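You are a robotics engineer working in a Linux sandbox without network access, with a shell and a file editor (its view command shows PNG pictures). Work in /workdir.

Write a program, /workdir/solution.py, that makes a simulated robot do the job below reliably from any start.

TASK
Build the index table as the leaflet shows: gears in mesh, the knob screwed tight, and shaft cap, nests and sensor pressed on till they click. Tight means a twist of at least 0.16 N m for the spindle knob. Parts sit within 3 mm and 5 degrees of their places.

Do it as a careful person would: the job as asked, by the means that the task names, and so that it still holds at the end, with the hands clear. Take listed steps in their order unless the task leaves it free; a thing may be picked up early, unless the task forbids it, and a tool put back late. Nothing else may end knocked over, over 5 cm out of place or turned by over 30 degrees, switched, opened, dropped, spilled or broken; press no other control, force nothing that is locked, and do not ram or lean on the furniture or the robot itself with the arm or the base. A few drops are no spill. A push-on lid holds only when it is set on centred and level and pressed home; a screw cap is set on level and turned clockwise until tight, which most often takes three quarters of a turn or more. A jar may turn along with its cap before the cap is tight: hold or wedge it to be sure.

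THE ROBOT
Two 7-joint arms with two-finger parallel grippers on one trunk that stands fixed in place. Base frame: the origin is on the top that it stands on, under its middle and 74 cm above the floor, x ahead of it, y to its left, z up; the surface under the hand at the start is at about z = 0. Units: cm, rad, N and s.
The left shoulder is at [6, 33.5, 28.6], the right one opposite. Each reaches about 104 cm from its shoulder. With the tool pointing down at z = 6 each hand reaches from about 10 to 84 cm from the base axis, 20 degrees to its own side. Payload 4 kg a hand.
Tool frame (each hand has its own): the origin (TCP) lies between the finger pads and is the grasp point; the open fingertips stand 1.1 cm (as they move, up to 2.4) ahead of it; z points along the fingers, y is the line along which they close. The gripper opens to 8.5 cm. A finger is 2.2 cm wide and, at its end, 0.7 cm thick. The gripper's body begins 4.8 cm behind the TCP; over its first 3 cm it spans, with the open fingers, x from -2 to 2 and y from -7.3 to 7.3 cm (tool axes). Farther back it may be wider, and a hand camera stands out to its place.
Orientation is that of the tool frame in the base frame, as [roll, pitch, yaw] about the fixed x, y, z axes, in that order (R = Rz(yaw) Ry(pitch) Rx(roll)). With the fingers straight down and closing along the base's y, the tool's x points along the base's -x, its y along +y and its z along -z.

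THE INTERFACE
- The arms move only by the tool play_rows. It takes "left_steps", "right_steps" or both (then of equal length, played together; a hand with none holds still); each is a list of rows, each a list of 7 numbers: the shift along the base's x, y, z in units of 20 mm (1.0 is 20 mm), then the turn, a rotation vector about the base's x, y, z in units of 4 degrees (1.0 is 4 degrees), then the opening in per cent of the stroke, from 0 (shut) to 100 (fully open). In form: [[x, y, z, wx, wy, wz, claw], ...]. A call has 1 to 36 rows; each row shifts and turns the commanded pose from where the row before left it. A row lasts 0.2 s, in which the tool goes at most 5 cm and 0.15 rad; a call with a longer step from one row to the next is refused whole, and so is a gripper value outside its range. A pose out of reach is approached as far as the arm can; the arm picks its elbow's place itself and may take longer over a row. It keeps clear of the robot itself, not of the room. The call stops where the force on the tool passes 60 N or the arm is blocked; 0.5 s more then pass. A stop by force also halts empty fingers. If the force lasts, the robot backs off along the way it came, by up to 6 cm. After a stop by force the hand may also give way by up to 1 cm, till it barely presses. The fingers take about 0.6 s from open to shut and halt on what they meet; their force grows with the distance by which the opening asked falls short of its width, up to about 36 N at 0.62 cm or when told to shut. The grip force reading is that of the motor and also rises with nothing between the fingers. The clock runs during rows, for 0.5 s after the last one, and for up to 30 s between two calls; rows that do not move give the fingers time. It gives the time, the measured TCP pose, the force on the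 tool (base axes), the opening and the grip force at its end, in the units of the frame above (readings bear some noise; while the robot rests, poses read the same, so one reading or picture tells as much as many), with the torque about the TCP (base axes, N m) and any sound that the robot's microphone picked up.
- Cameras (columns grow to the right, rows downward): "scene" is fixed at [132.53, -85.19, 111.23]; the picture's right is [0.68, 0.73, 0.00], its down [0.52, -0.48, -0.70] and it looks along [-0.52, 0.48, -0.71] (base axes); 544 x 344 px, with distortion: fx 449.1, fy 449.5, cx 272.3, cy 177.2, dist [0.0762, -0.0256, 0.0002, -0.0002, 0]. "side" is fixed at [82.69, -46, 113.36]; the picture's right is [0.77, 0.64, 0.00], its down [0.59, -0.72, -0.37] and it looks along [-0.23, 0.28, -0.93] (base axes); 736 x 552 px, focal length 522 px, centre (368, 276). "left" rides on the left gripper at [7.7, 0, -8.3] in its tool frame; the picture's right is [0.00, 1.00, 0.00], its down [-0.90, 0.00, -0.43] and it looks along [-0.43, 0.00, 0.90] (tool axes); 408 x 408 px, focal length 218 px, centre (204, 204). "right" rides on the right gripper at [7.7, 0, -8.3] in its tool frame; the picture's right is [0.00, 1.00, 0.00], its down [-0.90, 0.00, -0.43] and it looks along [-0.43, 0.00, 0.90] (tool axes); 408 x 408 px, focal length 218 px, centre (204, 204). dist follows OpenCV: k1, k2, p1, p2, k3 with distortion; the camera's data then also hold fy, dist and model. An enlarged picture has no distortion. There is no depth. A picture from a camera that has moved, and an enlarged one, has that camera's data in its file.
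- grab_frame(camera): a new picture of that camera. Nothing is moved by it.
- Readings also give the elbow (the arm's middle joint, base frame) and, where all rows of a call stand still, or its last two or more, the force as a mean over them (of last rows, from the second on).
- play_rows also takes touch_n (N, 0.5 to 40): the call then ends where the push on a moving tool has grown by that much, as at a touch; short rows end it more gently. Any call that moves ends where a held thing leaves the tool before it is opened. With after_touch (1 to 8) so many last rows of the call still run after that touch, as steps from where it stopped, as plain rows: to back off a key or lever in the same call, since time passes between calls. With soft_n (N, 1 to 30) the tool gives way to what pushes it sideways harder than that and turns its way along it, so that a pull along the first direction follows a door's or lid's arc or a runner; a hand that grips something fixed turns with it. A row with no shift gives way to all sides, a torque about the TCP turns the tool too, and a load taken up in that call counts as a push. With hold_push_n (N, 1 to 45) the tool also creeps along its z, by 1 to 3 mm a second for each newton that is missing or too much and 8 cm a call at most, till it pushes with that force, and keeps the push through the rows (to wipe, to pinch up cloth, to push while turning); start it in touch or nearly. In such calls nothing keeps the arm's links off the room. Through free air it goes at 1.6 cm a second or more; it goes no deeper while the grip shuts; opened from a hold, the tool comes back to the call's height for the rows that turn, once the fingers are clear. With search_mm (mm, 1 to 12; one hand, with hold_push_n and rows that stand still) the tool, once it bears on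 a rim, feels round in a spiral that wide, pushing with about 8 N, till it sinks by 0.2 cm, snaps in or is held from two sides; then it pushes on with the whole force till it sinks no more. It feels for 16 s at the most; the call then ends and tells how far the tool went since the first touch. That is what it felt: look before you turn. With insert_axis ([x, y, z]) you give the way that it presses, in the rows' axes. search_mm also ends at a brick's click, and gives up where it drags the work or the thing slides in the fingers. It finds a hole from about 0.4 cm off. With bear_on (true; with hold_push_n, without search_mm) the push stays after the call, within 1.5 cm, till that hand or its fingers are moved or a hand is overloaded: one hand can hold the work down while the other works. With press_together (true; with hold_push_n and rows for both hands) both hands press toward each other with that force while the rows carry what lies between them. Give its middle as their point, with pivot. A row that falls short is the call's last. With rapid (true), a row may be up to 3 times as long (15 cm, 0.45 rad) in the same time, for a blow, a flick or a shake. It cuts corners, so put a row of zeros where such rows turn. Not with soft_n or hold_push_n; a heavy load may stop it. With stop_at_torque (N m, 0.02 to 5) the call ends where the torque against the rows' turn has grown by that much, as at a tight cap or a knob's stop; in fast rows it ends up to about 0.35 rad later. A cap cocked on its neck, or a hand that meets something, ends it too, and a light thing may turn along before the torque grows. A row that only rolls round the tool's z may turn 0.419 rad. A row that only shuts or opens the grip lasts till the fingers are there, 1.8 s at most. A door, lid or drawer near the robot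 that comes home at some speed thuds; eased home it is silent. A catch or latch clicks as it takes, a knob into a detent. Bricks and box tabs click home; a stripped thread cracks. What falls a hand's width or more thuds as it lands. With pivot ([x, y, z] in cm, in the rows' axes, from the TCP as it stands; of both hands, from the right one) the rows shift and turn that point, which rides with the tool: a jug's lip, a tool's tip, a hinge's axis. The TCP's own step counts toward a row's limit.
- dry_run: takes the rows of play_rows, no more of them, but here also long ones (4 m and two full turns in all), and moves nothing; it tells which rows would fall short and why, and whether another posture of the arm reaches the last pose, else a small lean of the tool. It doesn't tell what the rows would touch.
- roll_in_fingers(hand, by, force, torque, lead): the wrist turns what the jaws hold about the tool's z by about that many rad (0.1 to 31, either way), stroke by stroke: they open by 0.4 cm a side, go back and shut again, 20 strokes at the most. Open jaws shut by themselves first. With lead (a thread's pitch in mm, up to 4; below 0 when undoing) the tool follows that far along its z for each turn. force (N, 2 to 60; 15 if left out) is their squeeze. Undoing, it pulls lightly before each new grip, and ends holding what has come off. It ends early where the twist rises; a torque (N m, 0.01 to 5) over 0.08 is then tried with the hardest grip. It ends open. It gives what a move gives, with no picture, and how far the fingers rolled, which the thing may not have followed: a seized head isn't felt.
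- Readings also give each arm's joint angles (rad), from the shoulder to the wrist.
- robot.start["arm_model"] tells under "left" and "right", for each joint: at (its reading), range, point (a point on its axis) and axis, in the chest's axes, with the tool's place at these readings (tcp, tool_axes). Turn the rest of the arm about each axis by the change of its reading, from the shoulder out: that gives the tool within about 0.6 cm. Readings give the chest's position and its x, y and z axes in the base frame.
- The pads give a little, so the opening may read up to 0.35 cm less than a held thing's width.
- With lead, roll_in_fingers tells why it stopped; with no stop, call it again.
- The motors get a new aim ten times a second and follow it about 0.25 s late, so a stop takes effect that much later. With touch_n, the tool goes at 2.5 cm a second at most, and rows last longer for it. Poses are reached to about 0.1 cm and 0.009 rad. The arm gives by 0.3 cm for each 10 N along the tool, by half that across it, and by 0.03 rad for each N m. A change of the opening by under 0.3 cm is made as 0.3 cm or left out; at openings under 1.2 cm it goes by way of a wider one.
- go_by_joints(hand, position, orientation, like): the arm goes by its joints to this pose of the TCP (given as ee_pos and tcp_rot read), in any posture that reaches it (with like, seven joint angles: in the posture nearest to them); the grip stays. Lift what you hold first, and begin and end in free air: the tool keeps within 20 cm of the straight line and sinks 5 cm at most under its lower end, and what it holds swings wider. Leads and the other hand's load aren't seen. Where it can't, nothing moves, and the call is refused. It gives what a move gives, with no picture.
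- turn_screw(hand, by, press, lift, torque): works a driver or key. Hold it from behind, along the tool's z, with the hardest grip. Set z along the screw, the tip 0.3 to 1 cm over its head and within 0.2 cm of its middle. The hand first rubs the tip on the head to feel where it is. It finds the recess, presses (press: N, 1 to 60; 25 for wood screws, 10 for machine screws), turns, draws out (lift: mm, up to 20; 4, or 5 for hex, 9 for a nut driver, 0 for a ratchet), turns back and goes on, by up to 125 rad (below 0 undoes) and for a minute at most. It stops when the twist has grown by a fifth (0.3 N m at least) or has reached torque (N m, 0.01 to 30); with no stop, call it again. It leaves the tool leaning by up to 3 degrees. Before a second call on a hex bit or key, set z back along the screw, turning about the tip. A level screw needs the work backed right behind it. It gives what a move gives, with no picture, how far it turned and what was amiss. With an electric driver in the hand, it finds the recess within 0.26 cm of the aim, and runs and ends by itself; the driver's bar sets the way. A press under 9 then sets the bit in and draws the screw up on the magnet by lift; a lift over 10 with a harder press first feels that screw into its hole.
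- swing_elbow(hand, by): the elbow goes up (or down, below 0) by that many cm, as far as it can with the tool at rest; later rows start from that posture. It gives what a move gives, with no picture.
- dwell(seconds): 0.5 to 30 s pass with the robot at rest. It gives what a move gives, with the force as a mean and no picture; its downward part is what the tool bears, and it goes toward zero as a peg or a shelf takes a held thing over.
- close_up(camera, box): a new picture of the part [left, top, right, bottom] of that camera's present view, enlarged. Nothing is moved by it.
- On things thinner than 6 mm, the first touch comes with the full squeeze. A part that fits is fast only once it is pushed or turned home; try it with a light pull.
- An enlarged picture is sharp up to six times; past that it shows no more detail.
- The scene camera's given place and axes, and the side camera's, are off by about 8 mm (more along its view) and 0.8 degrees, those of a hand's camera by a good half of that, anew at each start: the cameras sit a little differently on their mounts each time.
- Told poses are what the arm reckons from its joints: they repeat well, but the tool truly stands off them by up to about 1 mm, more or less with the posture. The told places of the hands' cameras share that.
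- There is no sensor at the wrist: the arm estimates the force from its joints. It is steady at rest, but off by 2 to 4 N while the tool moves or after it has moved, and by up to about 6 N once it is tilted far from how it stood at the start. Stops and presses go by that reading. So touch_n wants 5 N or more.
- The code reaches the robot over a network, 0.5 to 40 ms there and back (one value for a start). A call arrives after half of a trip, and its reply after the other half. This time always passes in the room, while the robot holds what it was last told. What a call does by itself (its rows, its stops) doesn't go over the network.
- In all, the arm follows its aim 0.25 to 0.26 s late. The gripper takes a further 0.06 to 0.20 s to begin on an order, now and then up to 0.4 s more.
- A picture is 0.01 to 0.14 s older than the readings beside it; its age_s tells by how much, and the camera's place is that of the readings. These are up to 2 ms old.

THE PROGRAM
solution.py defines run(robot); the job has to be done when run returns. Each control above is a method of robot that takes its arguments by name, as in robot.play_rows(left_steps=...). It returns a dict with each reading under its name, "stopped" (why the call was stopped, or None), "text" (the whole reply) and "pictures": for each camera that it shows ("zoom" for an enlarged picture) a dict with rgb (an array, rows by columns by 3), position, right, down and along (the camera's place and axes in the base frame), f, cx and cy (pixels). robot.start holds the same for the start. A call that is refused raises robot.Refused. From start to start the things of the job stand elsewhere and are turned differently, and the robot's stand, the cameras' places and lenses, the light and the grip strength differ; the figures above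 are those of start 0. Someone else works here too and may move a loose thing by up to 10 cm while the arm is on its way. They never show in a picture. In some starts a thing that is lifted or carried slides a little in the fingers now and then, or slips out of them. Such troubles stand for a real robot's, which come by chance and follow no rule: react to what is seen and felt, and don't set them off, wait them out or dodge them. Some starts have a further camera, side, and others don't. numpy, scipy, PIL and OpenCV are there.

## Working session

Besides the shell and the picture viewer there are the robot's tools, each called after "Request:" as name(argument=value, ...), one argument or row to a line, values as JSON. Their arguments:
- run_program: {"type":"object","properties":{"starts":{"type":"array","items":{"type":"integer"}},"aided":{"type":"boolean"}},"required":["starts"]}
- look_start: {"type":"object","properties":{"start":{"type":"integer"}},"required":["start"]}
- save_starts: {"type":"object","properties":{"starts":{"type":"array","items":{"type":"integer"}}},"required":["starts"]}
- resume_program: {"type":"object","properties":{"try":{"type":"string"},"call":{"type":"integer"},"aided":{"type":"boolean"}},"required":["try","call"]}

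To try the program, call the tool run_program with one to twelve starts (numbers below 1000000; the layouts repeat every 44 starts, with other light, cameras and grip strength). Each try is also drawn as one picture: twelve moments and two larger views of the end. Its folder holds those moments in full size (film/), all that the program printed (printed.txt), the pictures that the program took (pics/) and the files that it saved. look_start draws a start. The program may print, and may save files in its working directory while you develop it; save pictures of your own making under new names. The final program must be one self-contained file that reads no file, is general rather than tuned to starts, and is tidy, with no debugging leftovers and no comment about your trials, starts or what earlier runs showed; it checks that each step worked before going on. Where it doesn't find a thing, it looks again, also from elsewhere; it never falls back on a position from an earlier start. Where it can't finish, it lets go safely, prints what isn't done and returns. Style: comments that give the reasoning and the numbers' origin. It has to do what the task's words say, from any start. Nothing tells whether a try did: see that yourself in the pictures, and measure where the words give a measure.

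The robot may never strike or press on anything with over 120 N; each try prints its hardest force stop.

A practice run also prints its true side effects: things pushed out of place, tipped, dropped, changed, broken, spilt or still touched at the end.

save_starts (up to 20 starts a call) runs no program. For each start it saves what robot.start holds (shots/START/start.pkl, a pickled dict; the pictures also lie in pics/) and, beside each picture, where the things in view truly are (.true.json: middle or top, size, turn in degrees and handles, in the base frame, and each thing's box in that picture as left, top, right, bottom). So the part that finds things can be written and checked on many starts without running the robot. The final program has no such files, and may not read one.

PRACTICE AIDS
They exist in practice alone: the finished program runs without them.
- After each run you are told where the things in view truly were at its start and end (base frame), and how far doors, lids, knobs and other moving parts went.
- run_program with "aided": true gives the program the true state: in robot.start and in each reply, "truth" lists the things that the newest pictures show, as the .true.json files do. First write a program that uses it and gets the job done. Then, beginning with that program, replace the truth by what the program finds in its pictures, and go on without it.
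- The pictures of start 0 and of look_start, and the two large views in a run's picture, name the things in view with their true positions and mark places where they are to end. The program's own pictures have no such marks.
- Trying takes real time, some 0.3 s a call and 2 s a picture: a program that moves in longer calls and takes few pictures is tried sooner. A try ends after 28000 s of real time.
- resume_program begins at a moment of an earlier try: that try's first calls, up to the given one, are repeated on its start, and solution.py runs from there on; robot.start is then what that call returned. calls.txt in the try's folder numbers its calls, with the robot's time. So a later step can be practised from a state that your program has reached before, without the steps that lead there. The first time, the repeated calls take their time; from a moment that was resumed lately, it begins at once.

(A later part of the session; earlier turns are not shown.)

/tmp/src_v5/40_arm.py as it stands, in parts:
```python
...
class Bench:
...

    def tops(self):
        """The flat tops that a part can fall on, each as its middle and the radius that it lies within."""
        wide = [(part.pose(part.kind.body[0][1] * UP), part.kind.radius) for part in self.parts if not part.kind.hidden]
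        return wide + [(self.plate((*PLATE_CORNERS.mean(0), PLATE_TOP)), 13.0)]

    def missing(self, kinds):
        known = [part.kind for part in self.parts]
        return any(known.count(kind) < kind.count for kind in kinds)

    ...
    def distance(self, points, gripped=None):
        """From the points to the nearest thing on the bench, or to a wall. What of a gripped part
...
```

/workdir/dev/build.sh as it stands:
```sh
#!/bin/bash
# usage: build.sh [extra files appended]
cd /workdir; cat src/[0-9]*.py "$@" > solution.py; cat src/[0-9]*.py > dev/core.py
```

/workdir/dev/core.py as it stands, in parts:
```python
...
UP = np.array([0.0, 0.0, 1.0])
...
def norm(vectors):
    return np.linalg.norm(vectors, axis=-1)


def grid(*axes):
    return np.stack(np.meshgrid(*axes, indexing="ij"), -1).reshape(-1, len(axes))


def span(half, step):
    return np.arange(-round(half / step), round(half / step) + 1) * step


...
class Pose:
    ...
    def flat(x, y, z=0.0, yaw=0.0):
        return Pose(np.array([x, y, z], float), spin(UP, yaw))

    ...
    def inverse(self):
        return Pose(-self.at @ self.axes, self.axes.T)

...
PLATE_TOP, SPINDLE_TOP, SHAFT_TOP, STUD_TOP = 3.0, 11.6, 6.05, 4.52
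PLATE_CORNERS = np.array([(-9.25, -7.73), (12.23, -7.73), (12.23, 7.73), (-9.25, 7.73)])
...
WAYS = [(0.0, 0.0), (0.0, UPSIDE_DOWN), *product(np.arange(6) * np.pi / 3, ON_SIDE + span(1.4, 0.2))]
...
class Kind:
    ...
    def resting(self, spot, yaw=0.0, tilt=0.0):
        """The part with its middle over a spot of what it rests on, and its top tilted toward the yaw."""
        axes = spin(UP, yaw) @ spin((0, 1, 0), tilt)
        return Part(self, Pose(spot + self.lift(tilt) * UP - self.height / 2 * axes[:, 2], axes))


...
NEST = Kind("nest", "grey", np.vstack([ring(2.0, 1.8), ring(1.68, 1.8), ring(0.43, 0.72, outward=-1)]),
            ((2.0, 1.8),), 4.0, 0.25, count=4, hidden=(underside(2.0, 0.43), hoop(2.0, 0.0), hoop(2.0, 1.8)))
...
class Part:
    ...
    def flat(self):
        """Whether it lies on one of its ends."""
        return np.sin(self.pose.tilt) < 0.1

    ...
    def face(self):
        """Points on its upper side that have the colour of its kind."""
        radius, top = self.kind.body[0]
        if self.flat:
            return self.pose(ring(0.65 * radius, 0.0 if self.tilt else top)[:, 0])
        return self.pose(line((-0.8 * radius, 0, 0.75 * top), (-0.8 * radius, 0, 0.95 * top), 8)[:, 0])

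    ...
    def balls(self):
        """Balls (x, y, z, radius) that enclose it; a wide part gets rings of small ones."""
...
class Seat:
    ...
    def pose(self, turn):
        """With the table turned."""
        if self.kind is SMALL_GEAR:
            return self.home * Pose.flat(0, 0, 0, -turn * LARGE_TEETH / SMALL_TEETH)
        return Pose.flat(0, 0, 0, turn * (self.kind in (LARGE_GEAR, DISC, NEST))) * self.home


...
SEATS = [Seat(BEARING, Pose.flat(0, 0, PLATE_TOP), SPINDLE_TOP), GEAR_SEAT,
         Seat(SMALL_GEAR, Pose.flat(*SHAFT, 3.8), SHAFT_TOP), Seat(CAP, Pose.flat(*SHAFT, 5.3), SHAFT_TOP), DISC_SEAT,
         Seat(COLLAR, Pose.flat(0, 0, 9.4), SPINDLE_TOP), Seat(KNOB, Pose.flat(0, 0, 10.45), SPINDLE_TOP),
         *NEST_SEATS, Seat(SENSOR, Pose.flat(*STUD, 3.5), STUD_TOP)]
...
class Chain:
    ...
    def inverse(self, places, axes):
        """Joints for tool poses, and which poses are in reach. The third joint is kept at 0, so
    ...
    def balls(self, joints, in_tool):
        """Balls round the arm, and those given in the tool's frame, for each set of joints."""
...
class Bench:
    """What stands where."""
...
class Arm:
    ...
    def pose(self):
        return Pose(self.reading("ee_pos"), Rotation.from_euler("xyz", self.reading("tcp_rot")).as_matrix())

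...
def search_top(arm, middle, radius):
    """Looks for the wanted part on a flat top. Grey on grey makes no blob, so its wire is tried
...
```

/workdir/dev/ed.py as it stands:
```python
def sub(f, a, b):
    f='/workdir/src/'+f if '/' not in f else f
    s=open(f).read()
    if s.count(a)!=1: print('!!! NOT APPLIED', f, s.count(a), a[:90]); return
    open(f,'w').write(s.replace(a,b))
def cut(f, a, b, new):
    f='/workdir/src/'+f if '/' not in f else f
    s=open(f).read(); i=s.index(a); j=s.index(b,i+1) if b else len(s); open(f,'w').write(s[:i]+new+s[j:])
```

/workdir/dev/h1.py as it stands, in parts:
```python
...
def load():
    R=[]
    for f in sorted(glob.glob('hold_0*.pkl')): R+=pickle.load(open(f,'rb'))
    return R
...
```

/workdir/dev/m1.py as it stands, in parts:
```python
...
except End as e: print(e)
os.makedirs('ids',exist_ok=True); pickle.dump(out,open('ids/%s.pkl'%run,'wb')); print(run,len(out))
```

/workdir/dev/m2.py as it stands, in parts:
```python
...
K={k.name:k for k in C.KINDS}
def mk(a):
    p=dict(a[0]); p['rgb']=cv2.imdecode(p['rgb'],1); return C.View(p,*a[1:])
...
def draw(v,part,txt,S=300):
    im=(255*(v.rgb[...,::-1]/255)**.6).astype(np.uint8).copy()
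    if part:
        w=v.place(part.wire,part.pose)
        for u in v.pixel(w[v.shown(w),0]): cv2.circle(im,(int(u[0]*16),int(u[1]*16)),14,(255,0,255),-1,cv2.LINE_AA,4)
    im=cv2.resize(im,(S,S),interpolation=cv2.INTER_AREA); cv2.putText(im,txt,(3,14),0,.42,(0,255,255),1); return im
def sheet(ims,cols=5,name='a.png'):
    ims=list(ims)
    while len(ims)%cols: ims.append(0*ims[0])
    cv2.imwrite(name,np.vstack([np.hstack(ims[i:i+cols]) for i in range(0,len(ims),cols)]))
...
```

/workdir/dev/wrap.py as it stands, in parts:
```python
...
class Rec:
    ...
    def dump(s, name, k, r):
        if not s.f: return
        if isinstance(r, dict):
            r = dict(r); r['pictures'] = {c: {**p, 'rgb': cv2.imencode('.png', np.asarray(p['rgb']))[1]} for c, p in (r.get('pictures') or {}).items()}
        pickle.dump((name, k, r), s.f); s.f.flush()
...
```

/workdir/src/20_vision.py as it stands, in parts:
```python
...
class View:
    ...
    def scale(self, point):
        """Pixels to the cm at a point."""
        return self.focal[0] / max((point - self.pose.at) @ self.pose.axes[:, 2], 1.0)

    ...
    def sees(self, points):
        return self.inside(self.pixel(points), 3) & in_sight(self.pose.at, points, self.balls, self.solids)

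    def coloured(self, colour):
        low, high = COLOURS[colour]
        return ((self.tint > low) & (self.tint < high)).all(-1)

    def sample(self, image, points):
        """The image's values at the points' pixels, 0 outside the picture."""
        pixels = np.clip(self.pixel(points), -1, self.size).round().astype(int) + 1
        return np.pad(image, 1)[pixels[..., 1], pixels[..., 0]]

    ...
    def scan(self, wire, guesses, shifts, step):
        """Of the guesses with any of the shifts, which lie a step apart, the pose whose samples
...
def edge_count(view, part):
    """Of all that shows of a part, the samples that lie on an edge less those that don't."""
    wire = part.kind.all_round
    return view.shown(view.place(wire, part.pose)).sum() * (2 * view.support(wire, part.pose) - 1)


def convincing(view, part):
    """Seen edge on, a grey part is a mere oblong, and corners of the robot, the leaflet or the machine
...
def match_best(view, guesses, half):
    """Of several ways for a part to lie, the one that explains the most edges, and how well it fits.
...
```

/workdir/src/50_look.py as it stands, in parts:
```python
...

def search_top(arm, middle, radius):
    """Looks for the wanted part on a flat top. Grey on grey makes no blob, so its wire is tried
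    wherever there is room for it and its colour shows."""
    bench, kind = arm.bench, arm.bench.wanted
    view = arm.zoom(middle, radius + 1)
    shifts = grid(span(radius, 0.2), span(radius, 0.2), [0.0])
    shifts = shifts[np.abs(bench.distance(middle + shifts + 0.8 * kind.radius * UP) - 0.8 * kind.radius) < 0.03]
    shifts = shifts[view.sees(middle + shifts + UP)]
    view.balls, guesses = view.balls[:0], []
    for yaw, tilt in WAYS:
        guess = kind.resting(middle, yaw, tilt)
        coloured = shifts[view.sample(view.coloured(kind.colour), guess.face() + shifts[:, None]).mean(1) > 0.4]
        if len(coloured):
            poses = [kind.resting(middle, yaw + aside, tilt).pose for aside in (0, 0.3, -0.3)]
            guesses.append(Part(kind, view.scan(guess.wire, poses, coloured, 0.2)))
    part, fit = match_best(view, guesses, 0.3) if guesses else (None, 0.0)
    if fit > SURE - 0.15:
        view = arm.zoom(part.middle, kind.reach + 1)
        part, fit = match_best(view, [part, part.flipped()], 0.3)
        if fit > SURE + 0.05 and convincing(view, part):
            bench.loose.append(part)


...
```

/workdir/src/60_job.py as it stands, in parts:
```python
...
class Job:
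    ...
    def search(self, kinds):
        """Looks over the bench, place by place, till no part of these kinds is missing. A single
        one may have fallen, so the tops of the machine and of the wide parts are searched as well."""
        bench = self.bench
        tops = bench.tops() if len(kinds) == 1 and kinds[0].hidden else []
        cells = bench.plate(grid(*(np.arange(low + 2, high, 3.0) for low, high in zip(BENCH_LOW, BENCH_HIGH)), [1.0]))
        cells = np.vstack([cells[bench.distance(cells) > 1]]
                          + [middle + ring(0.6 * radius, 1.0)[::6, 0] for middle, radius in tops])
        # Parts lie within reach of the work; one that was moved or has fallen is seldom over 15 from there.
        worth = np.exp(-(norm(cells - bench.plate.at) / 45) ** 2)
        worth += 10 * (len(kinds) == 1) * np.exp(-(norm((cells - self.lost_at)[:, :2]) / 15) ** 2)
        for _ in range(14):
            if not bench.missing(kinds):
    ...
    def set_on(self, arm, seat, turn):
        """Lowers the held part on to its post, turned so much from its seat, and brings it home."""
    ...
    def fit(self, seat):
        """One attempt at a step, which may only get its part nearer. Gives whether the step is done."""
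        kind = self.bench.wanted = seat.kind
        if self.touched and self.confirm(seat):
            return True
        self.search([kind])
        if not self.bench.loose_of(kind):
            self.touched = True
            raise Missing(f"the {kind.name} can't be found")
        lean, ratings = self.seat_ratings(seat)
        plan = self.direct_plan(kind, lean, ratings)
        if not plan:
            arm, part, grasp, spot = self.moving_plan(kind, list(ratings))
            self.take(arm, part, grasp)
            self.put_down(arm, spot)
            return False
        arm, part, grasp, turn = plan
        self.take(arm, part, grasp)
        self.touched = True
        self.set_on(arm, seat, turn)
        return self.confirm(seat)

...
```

```bash
cd /workdir/dev; export OMP_NUM_THREADS=1; sleep 200; cat /tmp/m1a.log | grep ^0; cat > m9.py <<'E'
from m5 import *
import time
class Done(Exception): pass
class A:
    def zoom(s,*a):
        if s.views: s.v=mk(s.views.pop(0)); return s.v
        raise Done
k,n=int(sys.argv[1]),int(sys.argv[2]); out=[]; i=0
_mb=C.match_best; last=[]
def mb(*a): r=_mb(*a); last.append((a[0],*r)); return r
C.match_best=mb
for run in sys.argv[3:]:
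  rs=[r for r in pickle.load(open('ids/%s.pkl'%run,'rb')) if r['what']=='top']
  for r in rs[:15]:
    i+=1
    if i%n!=k: continue
    b=C.Bench(C.Pose(*r['plate']),C.Pose(*r['leaflet'])); b.loose=[C.Part(K[x[0]],C.Pose(*x[1:])) for x in r['loose']]; b.filled=[C.SEATS[j] for j in r['filled']]; b.turn=r['turn']; b.wanted=K[r['wanted']]
    a=A(); a.bench=b; a.views=list(r['zooms']); del last[:]; t=time.time(); m=len(b.loose)
    try: C.search_top(a,r['middle'],r['radius'])
    except Done: pass
    txt=' | '.join('%.2f c%.0f t%.0f %s conv %d'%(fit,C.edge_count(v,p),np.degrees(p.tilt),b.plate.inverse()(p.middle),C.convincing(v,p)) for v,p,fit in last)
    print(run[9:],r['n'],r['wanted'],'z%.1f'%r['middle'][2],'old',len(r['res']),'new',len(b.loose)-m,txt,'%.0fs'%(time.time()-t),flush=True)
    if last: v,p,fit=last[0]; out.append((fit,draw(v,p,'%s:%d %.2f t%.0f'%(run[9:],r['n'],fit,np.degrees(p.tilt)),320)))
pickle.dump(out,open('/tmp/m9_%d.pkl'%k,'wb'))
E
R="020_start132 020_start126 020_start125 022_start144"; (timeout 370 python m9.py 0 2 $R > /tmp/m9a.log 2>&1 & timeout 370 python m9.py 1 2 $R > /tmp/m9b.log 2>&1; wait); cat /tmp/m9a.log /tmp/m9b.log | sort
```

```text
020_start132 109
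020_start126 52
125 205 small gear z4.9 old 0 new 0  1s
125 206 small gear z3.0 old 1 new 1 0.92 c114 t0 [11.55  3.25  3.7 ] conv 1 | 0.97 c116 t0 [11.54  3.26  3.7 ] conv 1 15s
126 343 nest z4.9 old 0 new 0  0s
126 344 nest z7.9 old 1 new 1 0.81 c114 t0 [-1.72  6.73  8.8 ] conv 1 | 0.87 c116 t0 [-1.73  6.73  8.8 ] conv 1 25s
132 136 small gear z0.8 old 0 new 0  1s
132 137 small gear z4.9 old 0 new 0 0.48 c-2 t90 [-0.01 -4.5   6.9 ] conv 1 34s
132 138 small gear z3.0 old 0 new 0 0.36 c-20 t168 [ 4.85 -5.06  4.1 ] conv 1 5s
132 141 small gear z0.8 old 0 new 0  1s
132 142 small gear z4.9 old 1 new 1 0.96 c94 t0 [ 0.91 -4.85  5.6 ] conv 1 | 0.95 c86 t0 [ 0.91 -4.84  5.6 ] conv 1 30s
132 345 nest z4.9 old 0 new 0  0s
132 346 nest z7.9 old 0 new 0 0.47 c-4 t103 [ 3.32 -7.63 10.05] conv 0 27s
132 347 nest z3.0 old 0 new 0 0.62 c17 t80 [ 5.68 -7.07  5.12] conv 0 40s
132 352 nest z4.9 old 0 new 0  1s
132 353 nest z7.9 old 0 new 0 0.51 c1 t109 [-6.02 -4.58 10.09] conv 0 35s
132 354 nest z3.0 old 0 new 0 0.64 c20 t92 [-5.79  7.44  5.03] conv 0 41s
132 357 nest z4.9 old 0 new 0  1s
132 358 nest z7.9 old 0 new 0 0.56 c8 t82 [-2.87 -6.25 10.  ] conv 0 27s
132 359 nest z3.0 old 0 new 0 0.77 c39 t91 [13.27 -1.08  5.02] conv 0 34s
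132 362 nest z4.9 old 0 new 0  1s
```

```bash
cd /workdir/dev; export OMP_NUM_THREADS=1; cat /tmp/m1a.log | grep ^0; cat > /tmp/v.py <<'E'
import sys; sys.path.insert(0,'/workdir/dev')
from m5 import *
ims=[]
for r in pickle.load(open('ids/020_start132.pkl','rb')):
    if r['what']=='top' and r['wanted']=='nest' and abs(r['middle'][2]-7.9)<.2 and len(ims)<8:
        v=mk(r['zooms'][0]); plate=C.Pose(*r['plate']); v.balls=v.balls[:0]
        spot=plate((3.62,-1.69,7.9))
        p,fit=C.match_best(v,[C.NEST.resting(spot,y,t) for y in np.arange(6)*np.pi/3 for t in (.17,.37,.57)],0.3)
        print(r['n'],'%.2f c%.0f t%.0f'%(fit,C.edge_count(v,p),np.degrees(p.tilt)),plate.inverse()(p.middle),'yaw',p.pose.yaw-plate.yaw,'scale',v.scale(spot),'col',v.sample(v.coloured('grey'),p.face()).mean())
        ims.append(draw(v,p,'%d %.2f'%(r['n'],fit),400))
sheet(ims,4)
E
python /tmp/v.py
```

```text
020_start132 109
020_start126 52
020_start125 67
022_start144 100
020_start129 43
020_start131 39
020_start123 40
346 0.00 c-117 t10 [ 3.72 -2.29  9.14] yaw -0.6183190676848768 scale 24.628425060881963 col 0.0
353 0.00 c-91 t10 [ 3.06 -2.16  9.15] yaw 0.09732997885811143 scale 23.358271362540794 col 0.0
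358 0.31 c-48 t9 [ 3.56 -2.07  9.11] yaw -0.07839919098843884 scale 23.05899151997796 col 1.0
363 0.33 c-56 t19 [ 3.9  -1.12  9.39] yaw -2.4221091865912783 scale 24.13300206484283 col 1.0
370 0.37 c-32 t33 [ 3.35 -1.9   9.75] yaw 0.642031722661545 scale 23.249154048887736 col 1.0
379 0.00 c-100 t9 [ 3.67 -2.26  9.11] yaw 0.0069828367108374974 scale 23.88830367089987 col 0.0
386 0.22 c-90 t13 [ 3.21 -2.05  9.24] yaw -0.37235267999673327 scale 23.336260994930697 col 1.0
397 0.13 c-100 t31 [ 3.43 -1.93  9.7 ] yaw -1.5249640000814306 scale 23.431326868899646 col 1.0
```

View /workdir/dev/a.png

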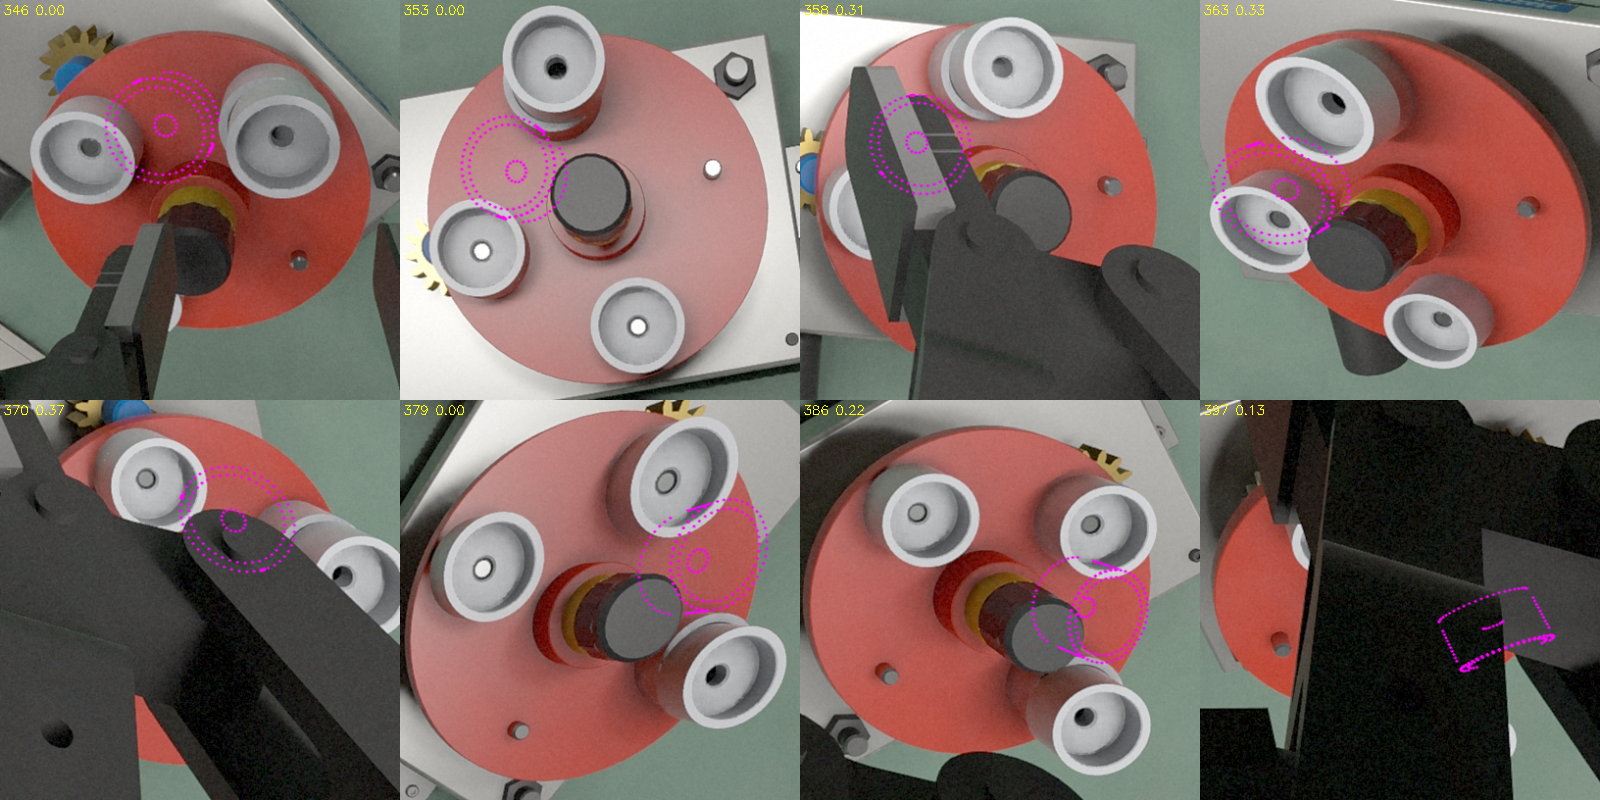

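```bash
cd /workdir && PYTHONPATH=dev python - <<'E'
from ed import *
f='src/40_arm.py'
cut(f,'    def tops(self):','    def missing(','''    def tops(self, near):
        """The flat tops that a part can have fallen on near a point, each as its middle and the
        radius that it lies within. The arm may go on for 20 before it notices the loss."""
        tops = [(part.pose(part.kind.body[0][1] * UP), part.kind.radius) for part in self.parts if not part.tilt]
        tops.append((self.plate((*PLATE_CORNERS.mean(0), PLATE_TOP)), 13.0))
        return [(middle, radius) for middle, radius in tops if norm((middle - near)[:2]) < radius + 20]

''')
f='src/50_look.py'
cut(f,'def search_top(','    part, fit = match_best(view, guesses','''def search_top(arm, middle, radius):
    """Looks for the wanted part on a flat top; on a small one it can only lie flat. Grey on grey
    makes no blob, so its wire is tried wherever there is room for it and its colour shows."""
    bench, kind = arm.bench, arm.bench.wanted
    shifts = grid(span(radius, 0.2), span(radius, 0.2), [0.0])
    shifts = shifts[np.abs(bench.distance(middle + shifts + 0.8 * kind.radius * UP) - 0.8 * kind.radius) < 0.03]
    if not len(shifts):
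        return
    view = arm.zoom(middle, radius + 1 + kind.radius * (radius < 3))
    shifts = shifts[view.sees(middle + shifts + UP)]
    view.balls, guesses = view.balls[:0], []
    for yaw, tilt in WAYS[:2] if radius < 3 else WAYS:
        guess = kind.resting(middle, yaw, tilt)
        coloured = shifts[view.sample(view.coloured(kind.colour), guess.face() + shifts[:, None]).mean(1) > 0.4]
        if len(coloured):
            poses = [kind.resting(middle, yaw + aside, tilt).pose for aside in (0, 0.3, -0.3)]
            guesses.append(Part(kind, view.scan(guess.wire, poses, coloured, 0.2)))
''')
f='src/60_job.py'
sub(f,"tops = bench.tops() if","tops = bench.tops(self.lost_at) if")
sub(f,"so the tops of the machine and of the wide parts are searched as well.","so the tops of the machine and of the other parts are searched as well.")
sub(f,"""        self.touched = True
        self.set_on(arm, seat, turn)""","""        self.touched, self.lost_at = True, self.bench.plate.at
        self.set_on(arm, seat, turn)""")
E
dev/build.sh dev/wrap.py; cd dev; export OMP_NUM_THREADS=1; python m1.py 020_start134 | tail -1; cat > /tmp/v.py <<'E'
import sys; sys.path.insert(0,'/workdir/dev')
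from m5 import *
import time
class Done(Exception): pass
class A:
    def zoom(s,*a):
        if s.views: s.v=mk(s.views.pop(0)); return s.v
        raise Done
_mb=C.match_best; last=[]
def mb(*a): r=_mb(*a); last.append((a[0],*r)); return r
C.match_best=mb
ims=[]; mode=sys.argv[1]
rs=[r for r in pickle.load(open('ids/020_start%s.pkl'%mode,'rb')) if r['what']=='top' and r['wanted']=='nest' and abs(r['middle'][2]-7.9)<.2]
for r in (rs[:8] if mode=='132' else [r for r in rs if r['n']>514][:8]):
    b=C.Bench(C.Pose(*r['plate']),C.Pose(*r['leaflet'])); b.loose=[C.Part(K[x[0]],C.Pose(*x[1:])) for x in r['loose']]; b.filled=[C.SEATS[j] for j in r['filled']]; b.turn=r['turn']; b.wanted=K[r['wanted']]
    tops=[(r['middle'],r['radius'])] if mode=='134' else [t for t in b.tops(b.plate.at) if t[1]<3]
    res=[]
    for top in tops:
        a=A(); a.bench=b; a.views=list(r['zooms'][:1]); del last[:]; t=time.time()
        try: C.search_top(a,*top)
        except Done: pass
        if last: res.append(last[0]); v,p,fit=last[0]; print(r['n'],b.plate.inverse()(top[0]),'%.2f c%.0f t%.0f %s conv %d'%(fit,C.edge_count(v,p),np.degrees(p.tilt),b.plate.inverse()(p.middle),C.convincing(v,p)),'%.0fs'%(time.time()-t),flush=True)
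    if res: v,p,fit=max(res,key=lambda x:x[2]); ims.append(draw(v,p,'%d %.2f'%(r['n'],fit),400))
sheet(ims,4,'a%s.png'%mode)
E
(python /tmp/v.py 132 > /tmp/a.log 2>&1 & python /tmp/v.py 134 > /tmp/b.log 2>&1; wait); cat /tmp/a.log /tmp/b.log
```

```text
020_start134 190
346 [7.3 0.  5.2] 0.34 c-26 t180 [9.25 1.74 6.1 ] conv 1 0s
346 [ 0.    0.   12.35] 0.17 c-81 t180 [ 0.92 -0.56 13.25] conv 1 0s
346 [ 0.88 -5.23  9.7 ] 0.88 c108 t0 [ 0.55 -5.55 10.6 ] conv 1 0s
346 [5.23 0.88 9.7 ] 0.28 c-54 t180 [ 5.38 -0.13 10.6 ] conv 1 0s
346 [-0.88  5.23  9.7 ] 0.23 c-67 t180 [-1.4   3.89 10.6 ] conv 1 0s
353 [7.3 0.  5.2] 0.21 c-50 t180 [9.14 2.18 6.1 ] conv 1 0s
353 [ 0.    0.   12.35] 0.41 c-19 t180 [-0.34  0.79 13.25] conv 1 0s
353 [ 0.88 -5.23  9.7 ] 0.94 c117 t0 [ 0.5  -5.53 10.6 ] conv 1 0s
353 [5.23 0.88 9.7 ] 0.39 c-27 t0 [ 4.74  1.11 10.6 ] conv 1 0s
353 [-0.88  5.23  9.7 ] 0.40 c-20 t0 [-1.04  5.29 10.6 ] conv 1 0s
358 [ 0.88 -5.23  9.7 ] 0.88 c107 t0 [ 0.57 -5.55 10.6 ] conv 1 0s
358 [5.23 0.88 9.7 ] 0.28 c-68 t0 [ 5.85  0.31 10.6 ] conv 1 0s
363 [7.3 0.  5.2] 0.32 c-40 t180 [8.56 2.26 6.1 ] conv 1 0s
363 [ 0.    0.   12.35] 0.24 c-64 t180 [-0.82 -1.3  13.25] conv 1 0s
363 [ 0.88 -5.23  9.7 ] 0.77 c97 t0 [ 0.39 -5.56 10.6 ] conv 1 0s
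363 [5.23 0.88 9.7 ] 0.38 c-30 t180 [ 3.49 -0.23 10.6 ] conv 1 0s
363 [-0.88  5.23  9.7 ] 0.37 c-34 t180 [-2.11  3.91 10.6 ] conv 1 0s
370 [ 0.88 -5.23  9.7 ] 0.53 c-7 t0 [ 0.59 -5.45 10.6 ] conv 1 0s
370 [5.23 0.88 9.7 ] 0.33 c-42 t180 [ 6.58  1.15 10.6 ] conv 1 0s
379 [7.3 0.  5.2] 0.28 c-38 t180 [ 8.7  -1.88  6.1 ] conv 1 0s
379 [ 0.    0.   12.35] 0.28 c-53 t180 [ 0.23  1.04 13.25] conv 1 0s
379 [ 0.88 -5.23  9.7 ] 0.79 c90 t0 [ 0.45 -5.46 10.6 ] conv 1 0s
379 [5.23 0.88 9.7 ] 0.42 c-20 t180 [ 4.5  1.8 10.6] conv 1 0s
379 [-0.88  5.23  9.7 ] 0.44 c-14 t180 [-1.24  5.74 10.6 ] conv 1 0s
386 [7.3 0.  5.2] 0.19 c-57 t180 [9.1  2.34 6.1 ] conv 1 0s
386 [ 0.    0.   12.35] 0.35 c-42 t0 [-0.82 -1.8  13.25] conv 1 0s
386 [ 0.88 -5.23  9.7 ] 0.82 c93 t0 [ 0.47 -5.4  10.6 ] conv 1 0s
386 [5.23 0.88 9.7 ] 0.44 c-16 t180 [ 4.39  2.02 10.6 ] conv 1 0s
386 [-0.88  5.23  9.7 ] 0.45 c-12 t180 [-1.41  6.18 10.6 ] conv 1 0s
531 [0.  0.  7.9] 0.86 c108 t23 [ 3.76 -1.75  9.51] conv 1 19s
538 [0.  0.  7.9] 0.79 c96 t23 [ 3.69 -1.71  9.51] conv 1 27s
544 [0.  0.  7.9] 0.91 c124 t24 [ 3.78 -1.75  9.53] conv 1 27s
562 [0.  0.  7.9] 0.80 c96 t24 [ 3.85 -1.85  9.53] conv 1 23s
585 [0.  0.  7.9] 0.82 c104 t23 [ 3.68 -1.77  9.51] conv 1 21s
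599 [0.  0.  7.9] 0.86 c107 t23 [ 3.78 -1.71  9.51] conv 1 24s
605 [0.  0.  7.9] 0.77 c90 t23 [ 3.69 -1.71  9.51] conv 1 24s
612 [0.  0.  7.9] 0.96 c124 t23 [ 3.84 -1.76  9.5 ] conv 1 22s
```

```bash
cd /workdir; dev/build.sh dev/wrap.py; python dev/undef.py dev/core.py | head -30; wc -l src/*; cat dev/x8.py; cat dev/wrap.py
```

```text
unused local middle in flanks
unused local half in flanks
unused local tooth in teeth
unused local lit in __init__
unused local search in match_held
unused local coarse in match_held
unused local spread in match_held
unused local rolls in search
unused local guess in identify
unused local balls in find_bench
unused globals ['run']
unused methods []
long []
  370 src/10_head.py
  383 src/20_vision.py
  116 src/30_body.py
  358 src/40_arm.py
  184 src/50_look.py
  511 src/60_job.py
 1922 total


# ======== dev: lets some parts fall over the machine, then goes on
_set_on = Job.set_on
_state = {}
def _truth(self, name):
    out = {}
    for cam in ('scene', self.active.side):
        t = self.link.call('grab_frame', camera=cam).get('truth') or []
        for t in (t.get('things', []) if isinstance(t, dict) else t):
            if isinstance(t, dict) and name in str(t.get('name')) and 'centre' in t: out[tuple(t['centre'])] = t
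    for c, t in out.items(): log('   TRUTH', self.bench.plate.inverse()(c), 'tilt', t.get('tilt'))
def set_on(self, arm, seat, turn):
    if not _state:
        rng = _state['rng'] = np.random.default_rng(int(abs(self.link.robot.start['left_ee_pos'][0]) * 100))
        _state['todo'] = set(rng.choice([0, 2, 3, 5, 6, 7, 9, 11, 1, 4], 3, replace=False, p=np.array([1]*8 + [.4, .4]) / 8.8))
        log('DROPS', sorted(_state['todo']))
    k, rng = SEATS.index(seat), _state['rng']
    if k not in _state['todo']: return _set_on(self, arm, seat, turn)
    _state['todo'].remove(k)
    place = arm.plate * seat.pose(self.bench.turn) * Pose.flat(0, 0, 0, turn)
    way = (arm.pose.at - place.at) * (1, 1, 0); off = rng.choice([0, 2.5, 5, 8, 11]); way *= off / norm(way)
    try: arm.travel(place.moved((CARRY - seat.home.at[2]) * UP + way) * arm.held.pose.inverse())
    except Trouble: return _set_on(self, arm, seat, turn)
    arm.set_gap(seat.kind.width + 2); self.link.call('dwell', seconds=1.5); arm.set_gap(0)
    log('DROP #%d' % _n[0], seat.kind.name, 'off', off, 'at', self.bench.plate.inverse()(place.at + way)[:2]); _truth(self, seat.kind.name)
    raise Trouble('dropped')
Job.set_on = set_on


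# ======== dev wrapper
import time, pickle, os, resource, sys
np.set_printoptions(precision=2, suppress=True, linewidth=200)
_n = [0]
_REPLAY = os.environ.get('REPLAY')
_log = sys.stdout if _REPLAY else open('dev.txt', 'w')
def log(*a): print(*a, file=_log, flush=True)
class Rec:
    def __init__(s, robot):
        s.r = robot; s.start = robot.start; s.Refused = robot.Refused
        s.f = None if _REPLAY else open('log.pkl', 'wb'); s.dump('start', {}, robot.start)
    def dump(s, name, k, r):
        if not s.f: return
        if isinstance(r, dict):
            r = dict(r); r['pictures'] = {c: {**p, 'rgb': cv2.imencode('.png', np.asarray(p['rgb']))[1]} for c, p in (r.get('pictures') or {}).items()}
        pickle.dump((name, k, r), s.f); s.f.flush()
    def __getattr__(s, name):
        def f(**k):
            try: r = getattr(s.r, name)(**k)
            except s.Refused as e:
                s.dump(name, k, str(e)); log('   REFUSED', name, e); raise
            _n[0] += 1; s.dump(name, k, r)
            extra = [l for l in r['text'].split('\n') if not l.startswith(('time', 'left_', 'right_', 'chest', 'left joints', 'right joints', 'truth'))] if name not in ('close_up', 'grab_frame') else []
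            if extra: log('   #%d t=%.1f %s' % (_n[0], r['time'], name), {a: b for a, b in k.items() if 'steps' not in a and a not in ('like', 'position', 'orientation')}, ' | '.join(extra)[:400])
            return r
        return f
_support = View.support
_k = [0]
def _draw(self, wire, pose):
    out = _support(self, wire, pose)
    if os.environ.get('DRAW'):
        wire = self.place(wire, pose)
        im = cv2.resize((255 * (self.rgb[:, :, ::-1] / 255.) ** .7).astype(np.uint8), None, fx=1.0, fy=1.0)
        for u in self.pixel(wire[self.shown(wire), 0]):
            cv2.circle(im, (int(u[0] * 16), int(u[1] * 16)), 12, (255, 0, 255), -1, cv2.LINE_AA, 4)
        cv2.putText(im, '%.2f' % out, (3, 400), 0, 0.5, (0, 255, 255), 1)
        _k[0] += 1; cv2.imwrite('%s/f%03d_%03d.png' % (os.environ['DRAW'], _n[0], _k[0]), im)
    return out
View.support = _draw
_identify = identify
def identify(arm, view, colour, pixel, width):
    p = _identify(arm, view, colour, pixel, width)
    log('  blob #%d' % _n[0], colour, view.ground(pixel, 1.0)[:2], 'w %.1f' % width, '->', p and (p.kind.name, p.pose.at[:2], round(np.degrees(p.pose.yaw), 1), round(np.degrees(p.tilt))))
    return p
_check = Job.check_hold
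def _check_hold(self, arm):
    h = arm.held.pose
    try: _check(self, arm)
    finally: f = arm.held.pose; log('   hold #%d' % _n[0], arm.side, f.at - h.at, Rotation.from_matrix(f.axes @ h.axes.T).as_rotvec() * 57.3, 'gap', arm.gap)
Job.check_hold = _check_hold
def report(t): log('  TROUBLE', t)
_run = run
def run(robot):
    t = time.time()
    try: _run(Rec(robot))
    except Exception:
        import traceback; log(traceback.format_exc()); raise
    finally: print('real %.0f cpu %.0f rss %d' % (time.time() - t, time.process_time(), resource.getrusage(0).ru_maxrss / 1024))
def _logged(name, show):
    inner = globals()[name]
    def f(*a, **k):
        r = inner(*a, **k); log('   %s #%d' % (name, _n[0]), *show(r, *a)); return r
    globals()[name] = f
_logged('match_table', lambda r, *a: ('%.1f' % np.degrees(wrap(r[0], np.pi / 2)), 'fit %.2f' % r[1]))
_logged('match_seated', lambda r, v, g: (r[0].pose.at - g.pose.at, 'fit %.2f' % r[1]))
_logged('search_top', lambda r, arm, m, rad: (m, [(p.spot, round(p.tilt, 1)) for p in arm.bench.loose_of(arm.bench.wanted)]))
_logged('find_plate', lambda r, *a: ('%.2f' % r[1],))
_logged('find_leaflet', lambda r, *a: ('%.2f' % r[1], r[0].at, round(np.degrees(r[0].yaw))))
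_fit, _straighten, _peg = Job.fit, Job.straighten, Job.find_peg
def _f(self, seat): log('STEP', seat.kind.name, 't', self.link.now['time']); return _fit(self, seat)
def _s(self): log('STEP straighten t', self.link.now['time']); return _straighten(self)
def _p(self, arm, place): r = _peg(self, arm, place); log('   peg', r - place.at); return r
Job.fit, Job.straighten, Job.find_peg = _f, _s, _p
```

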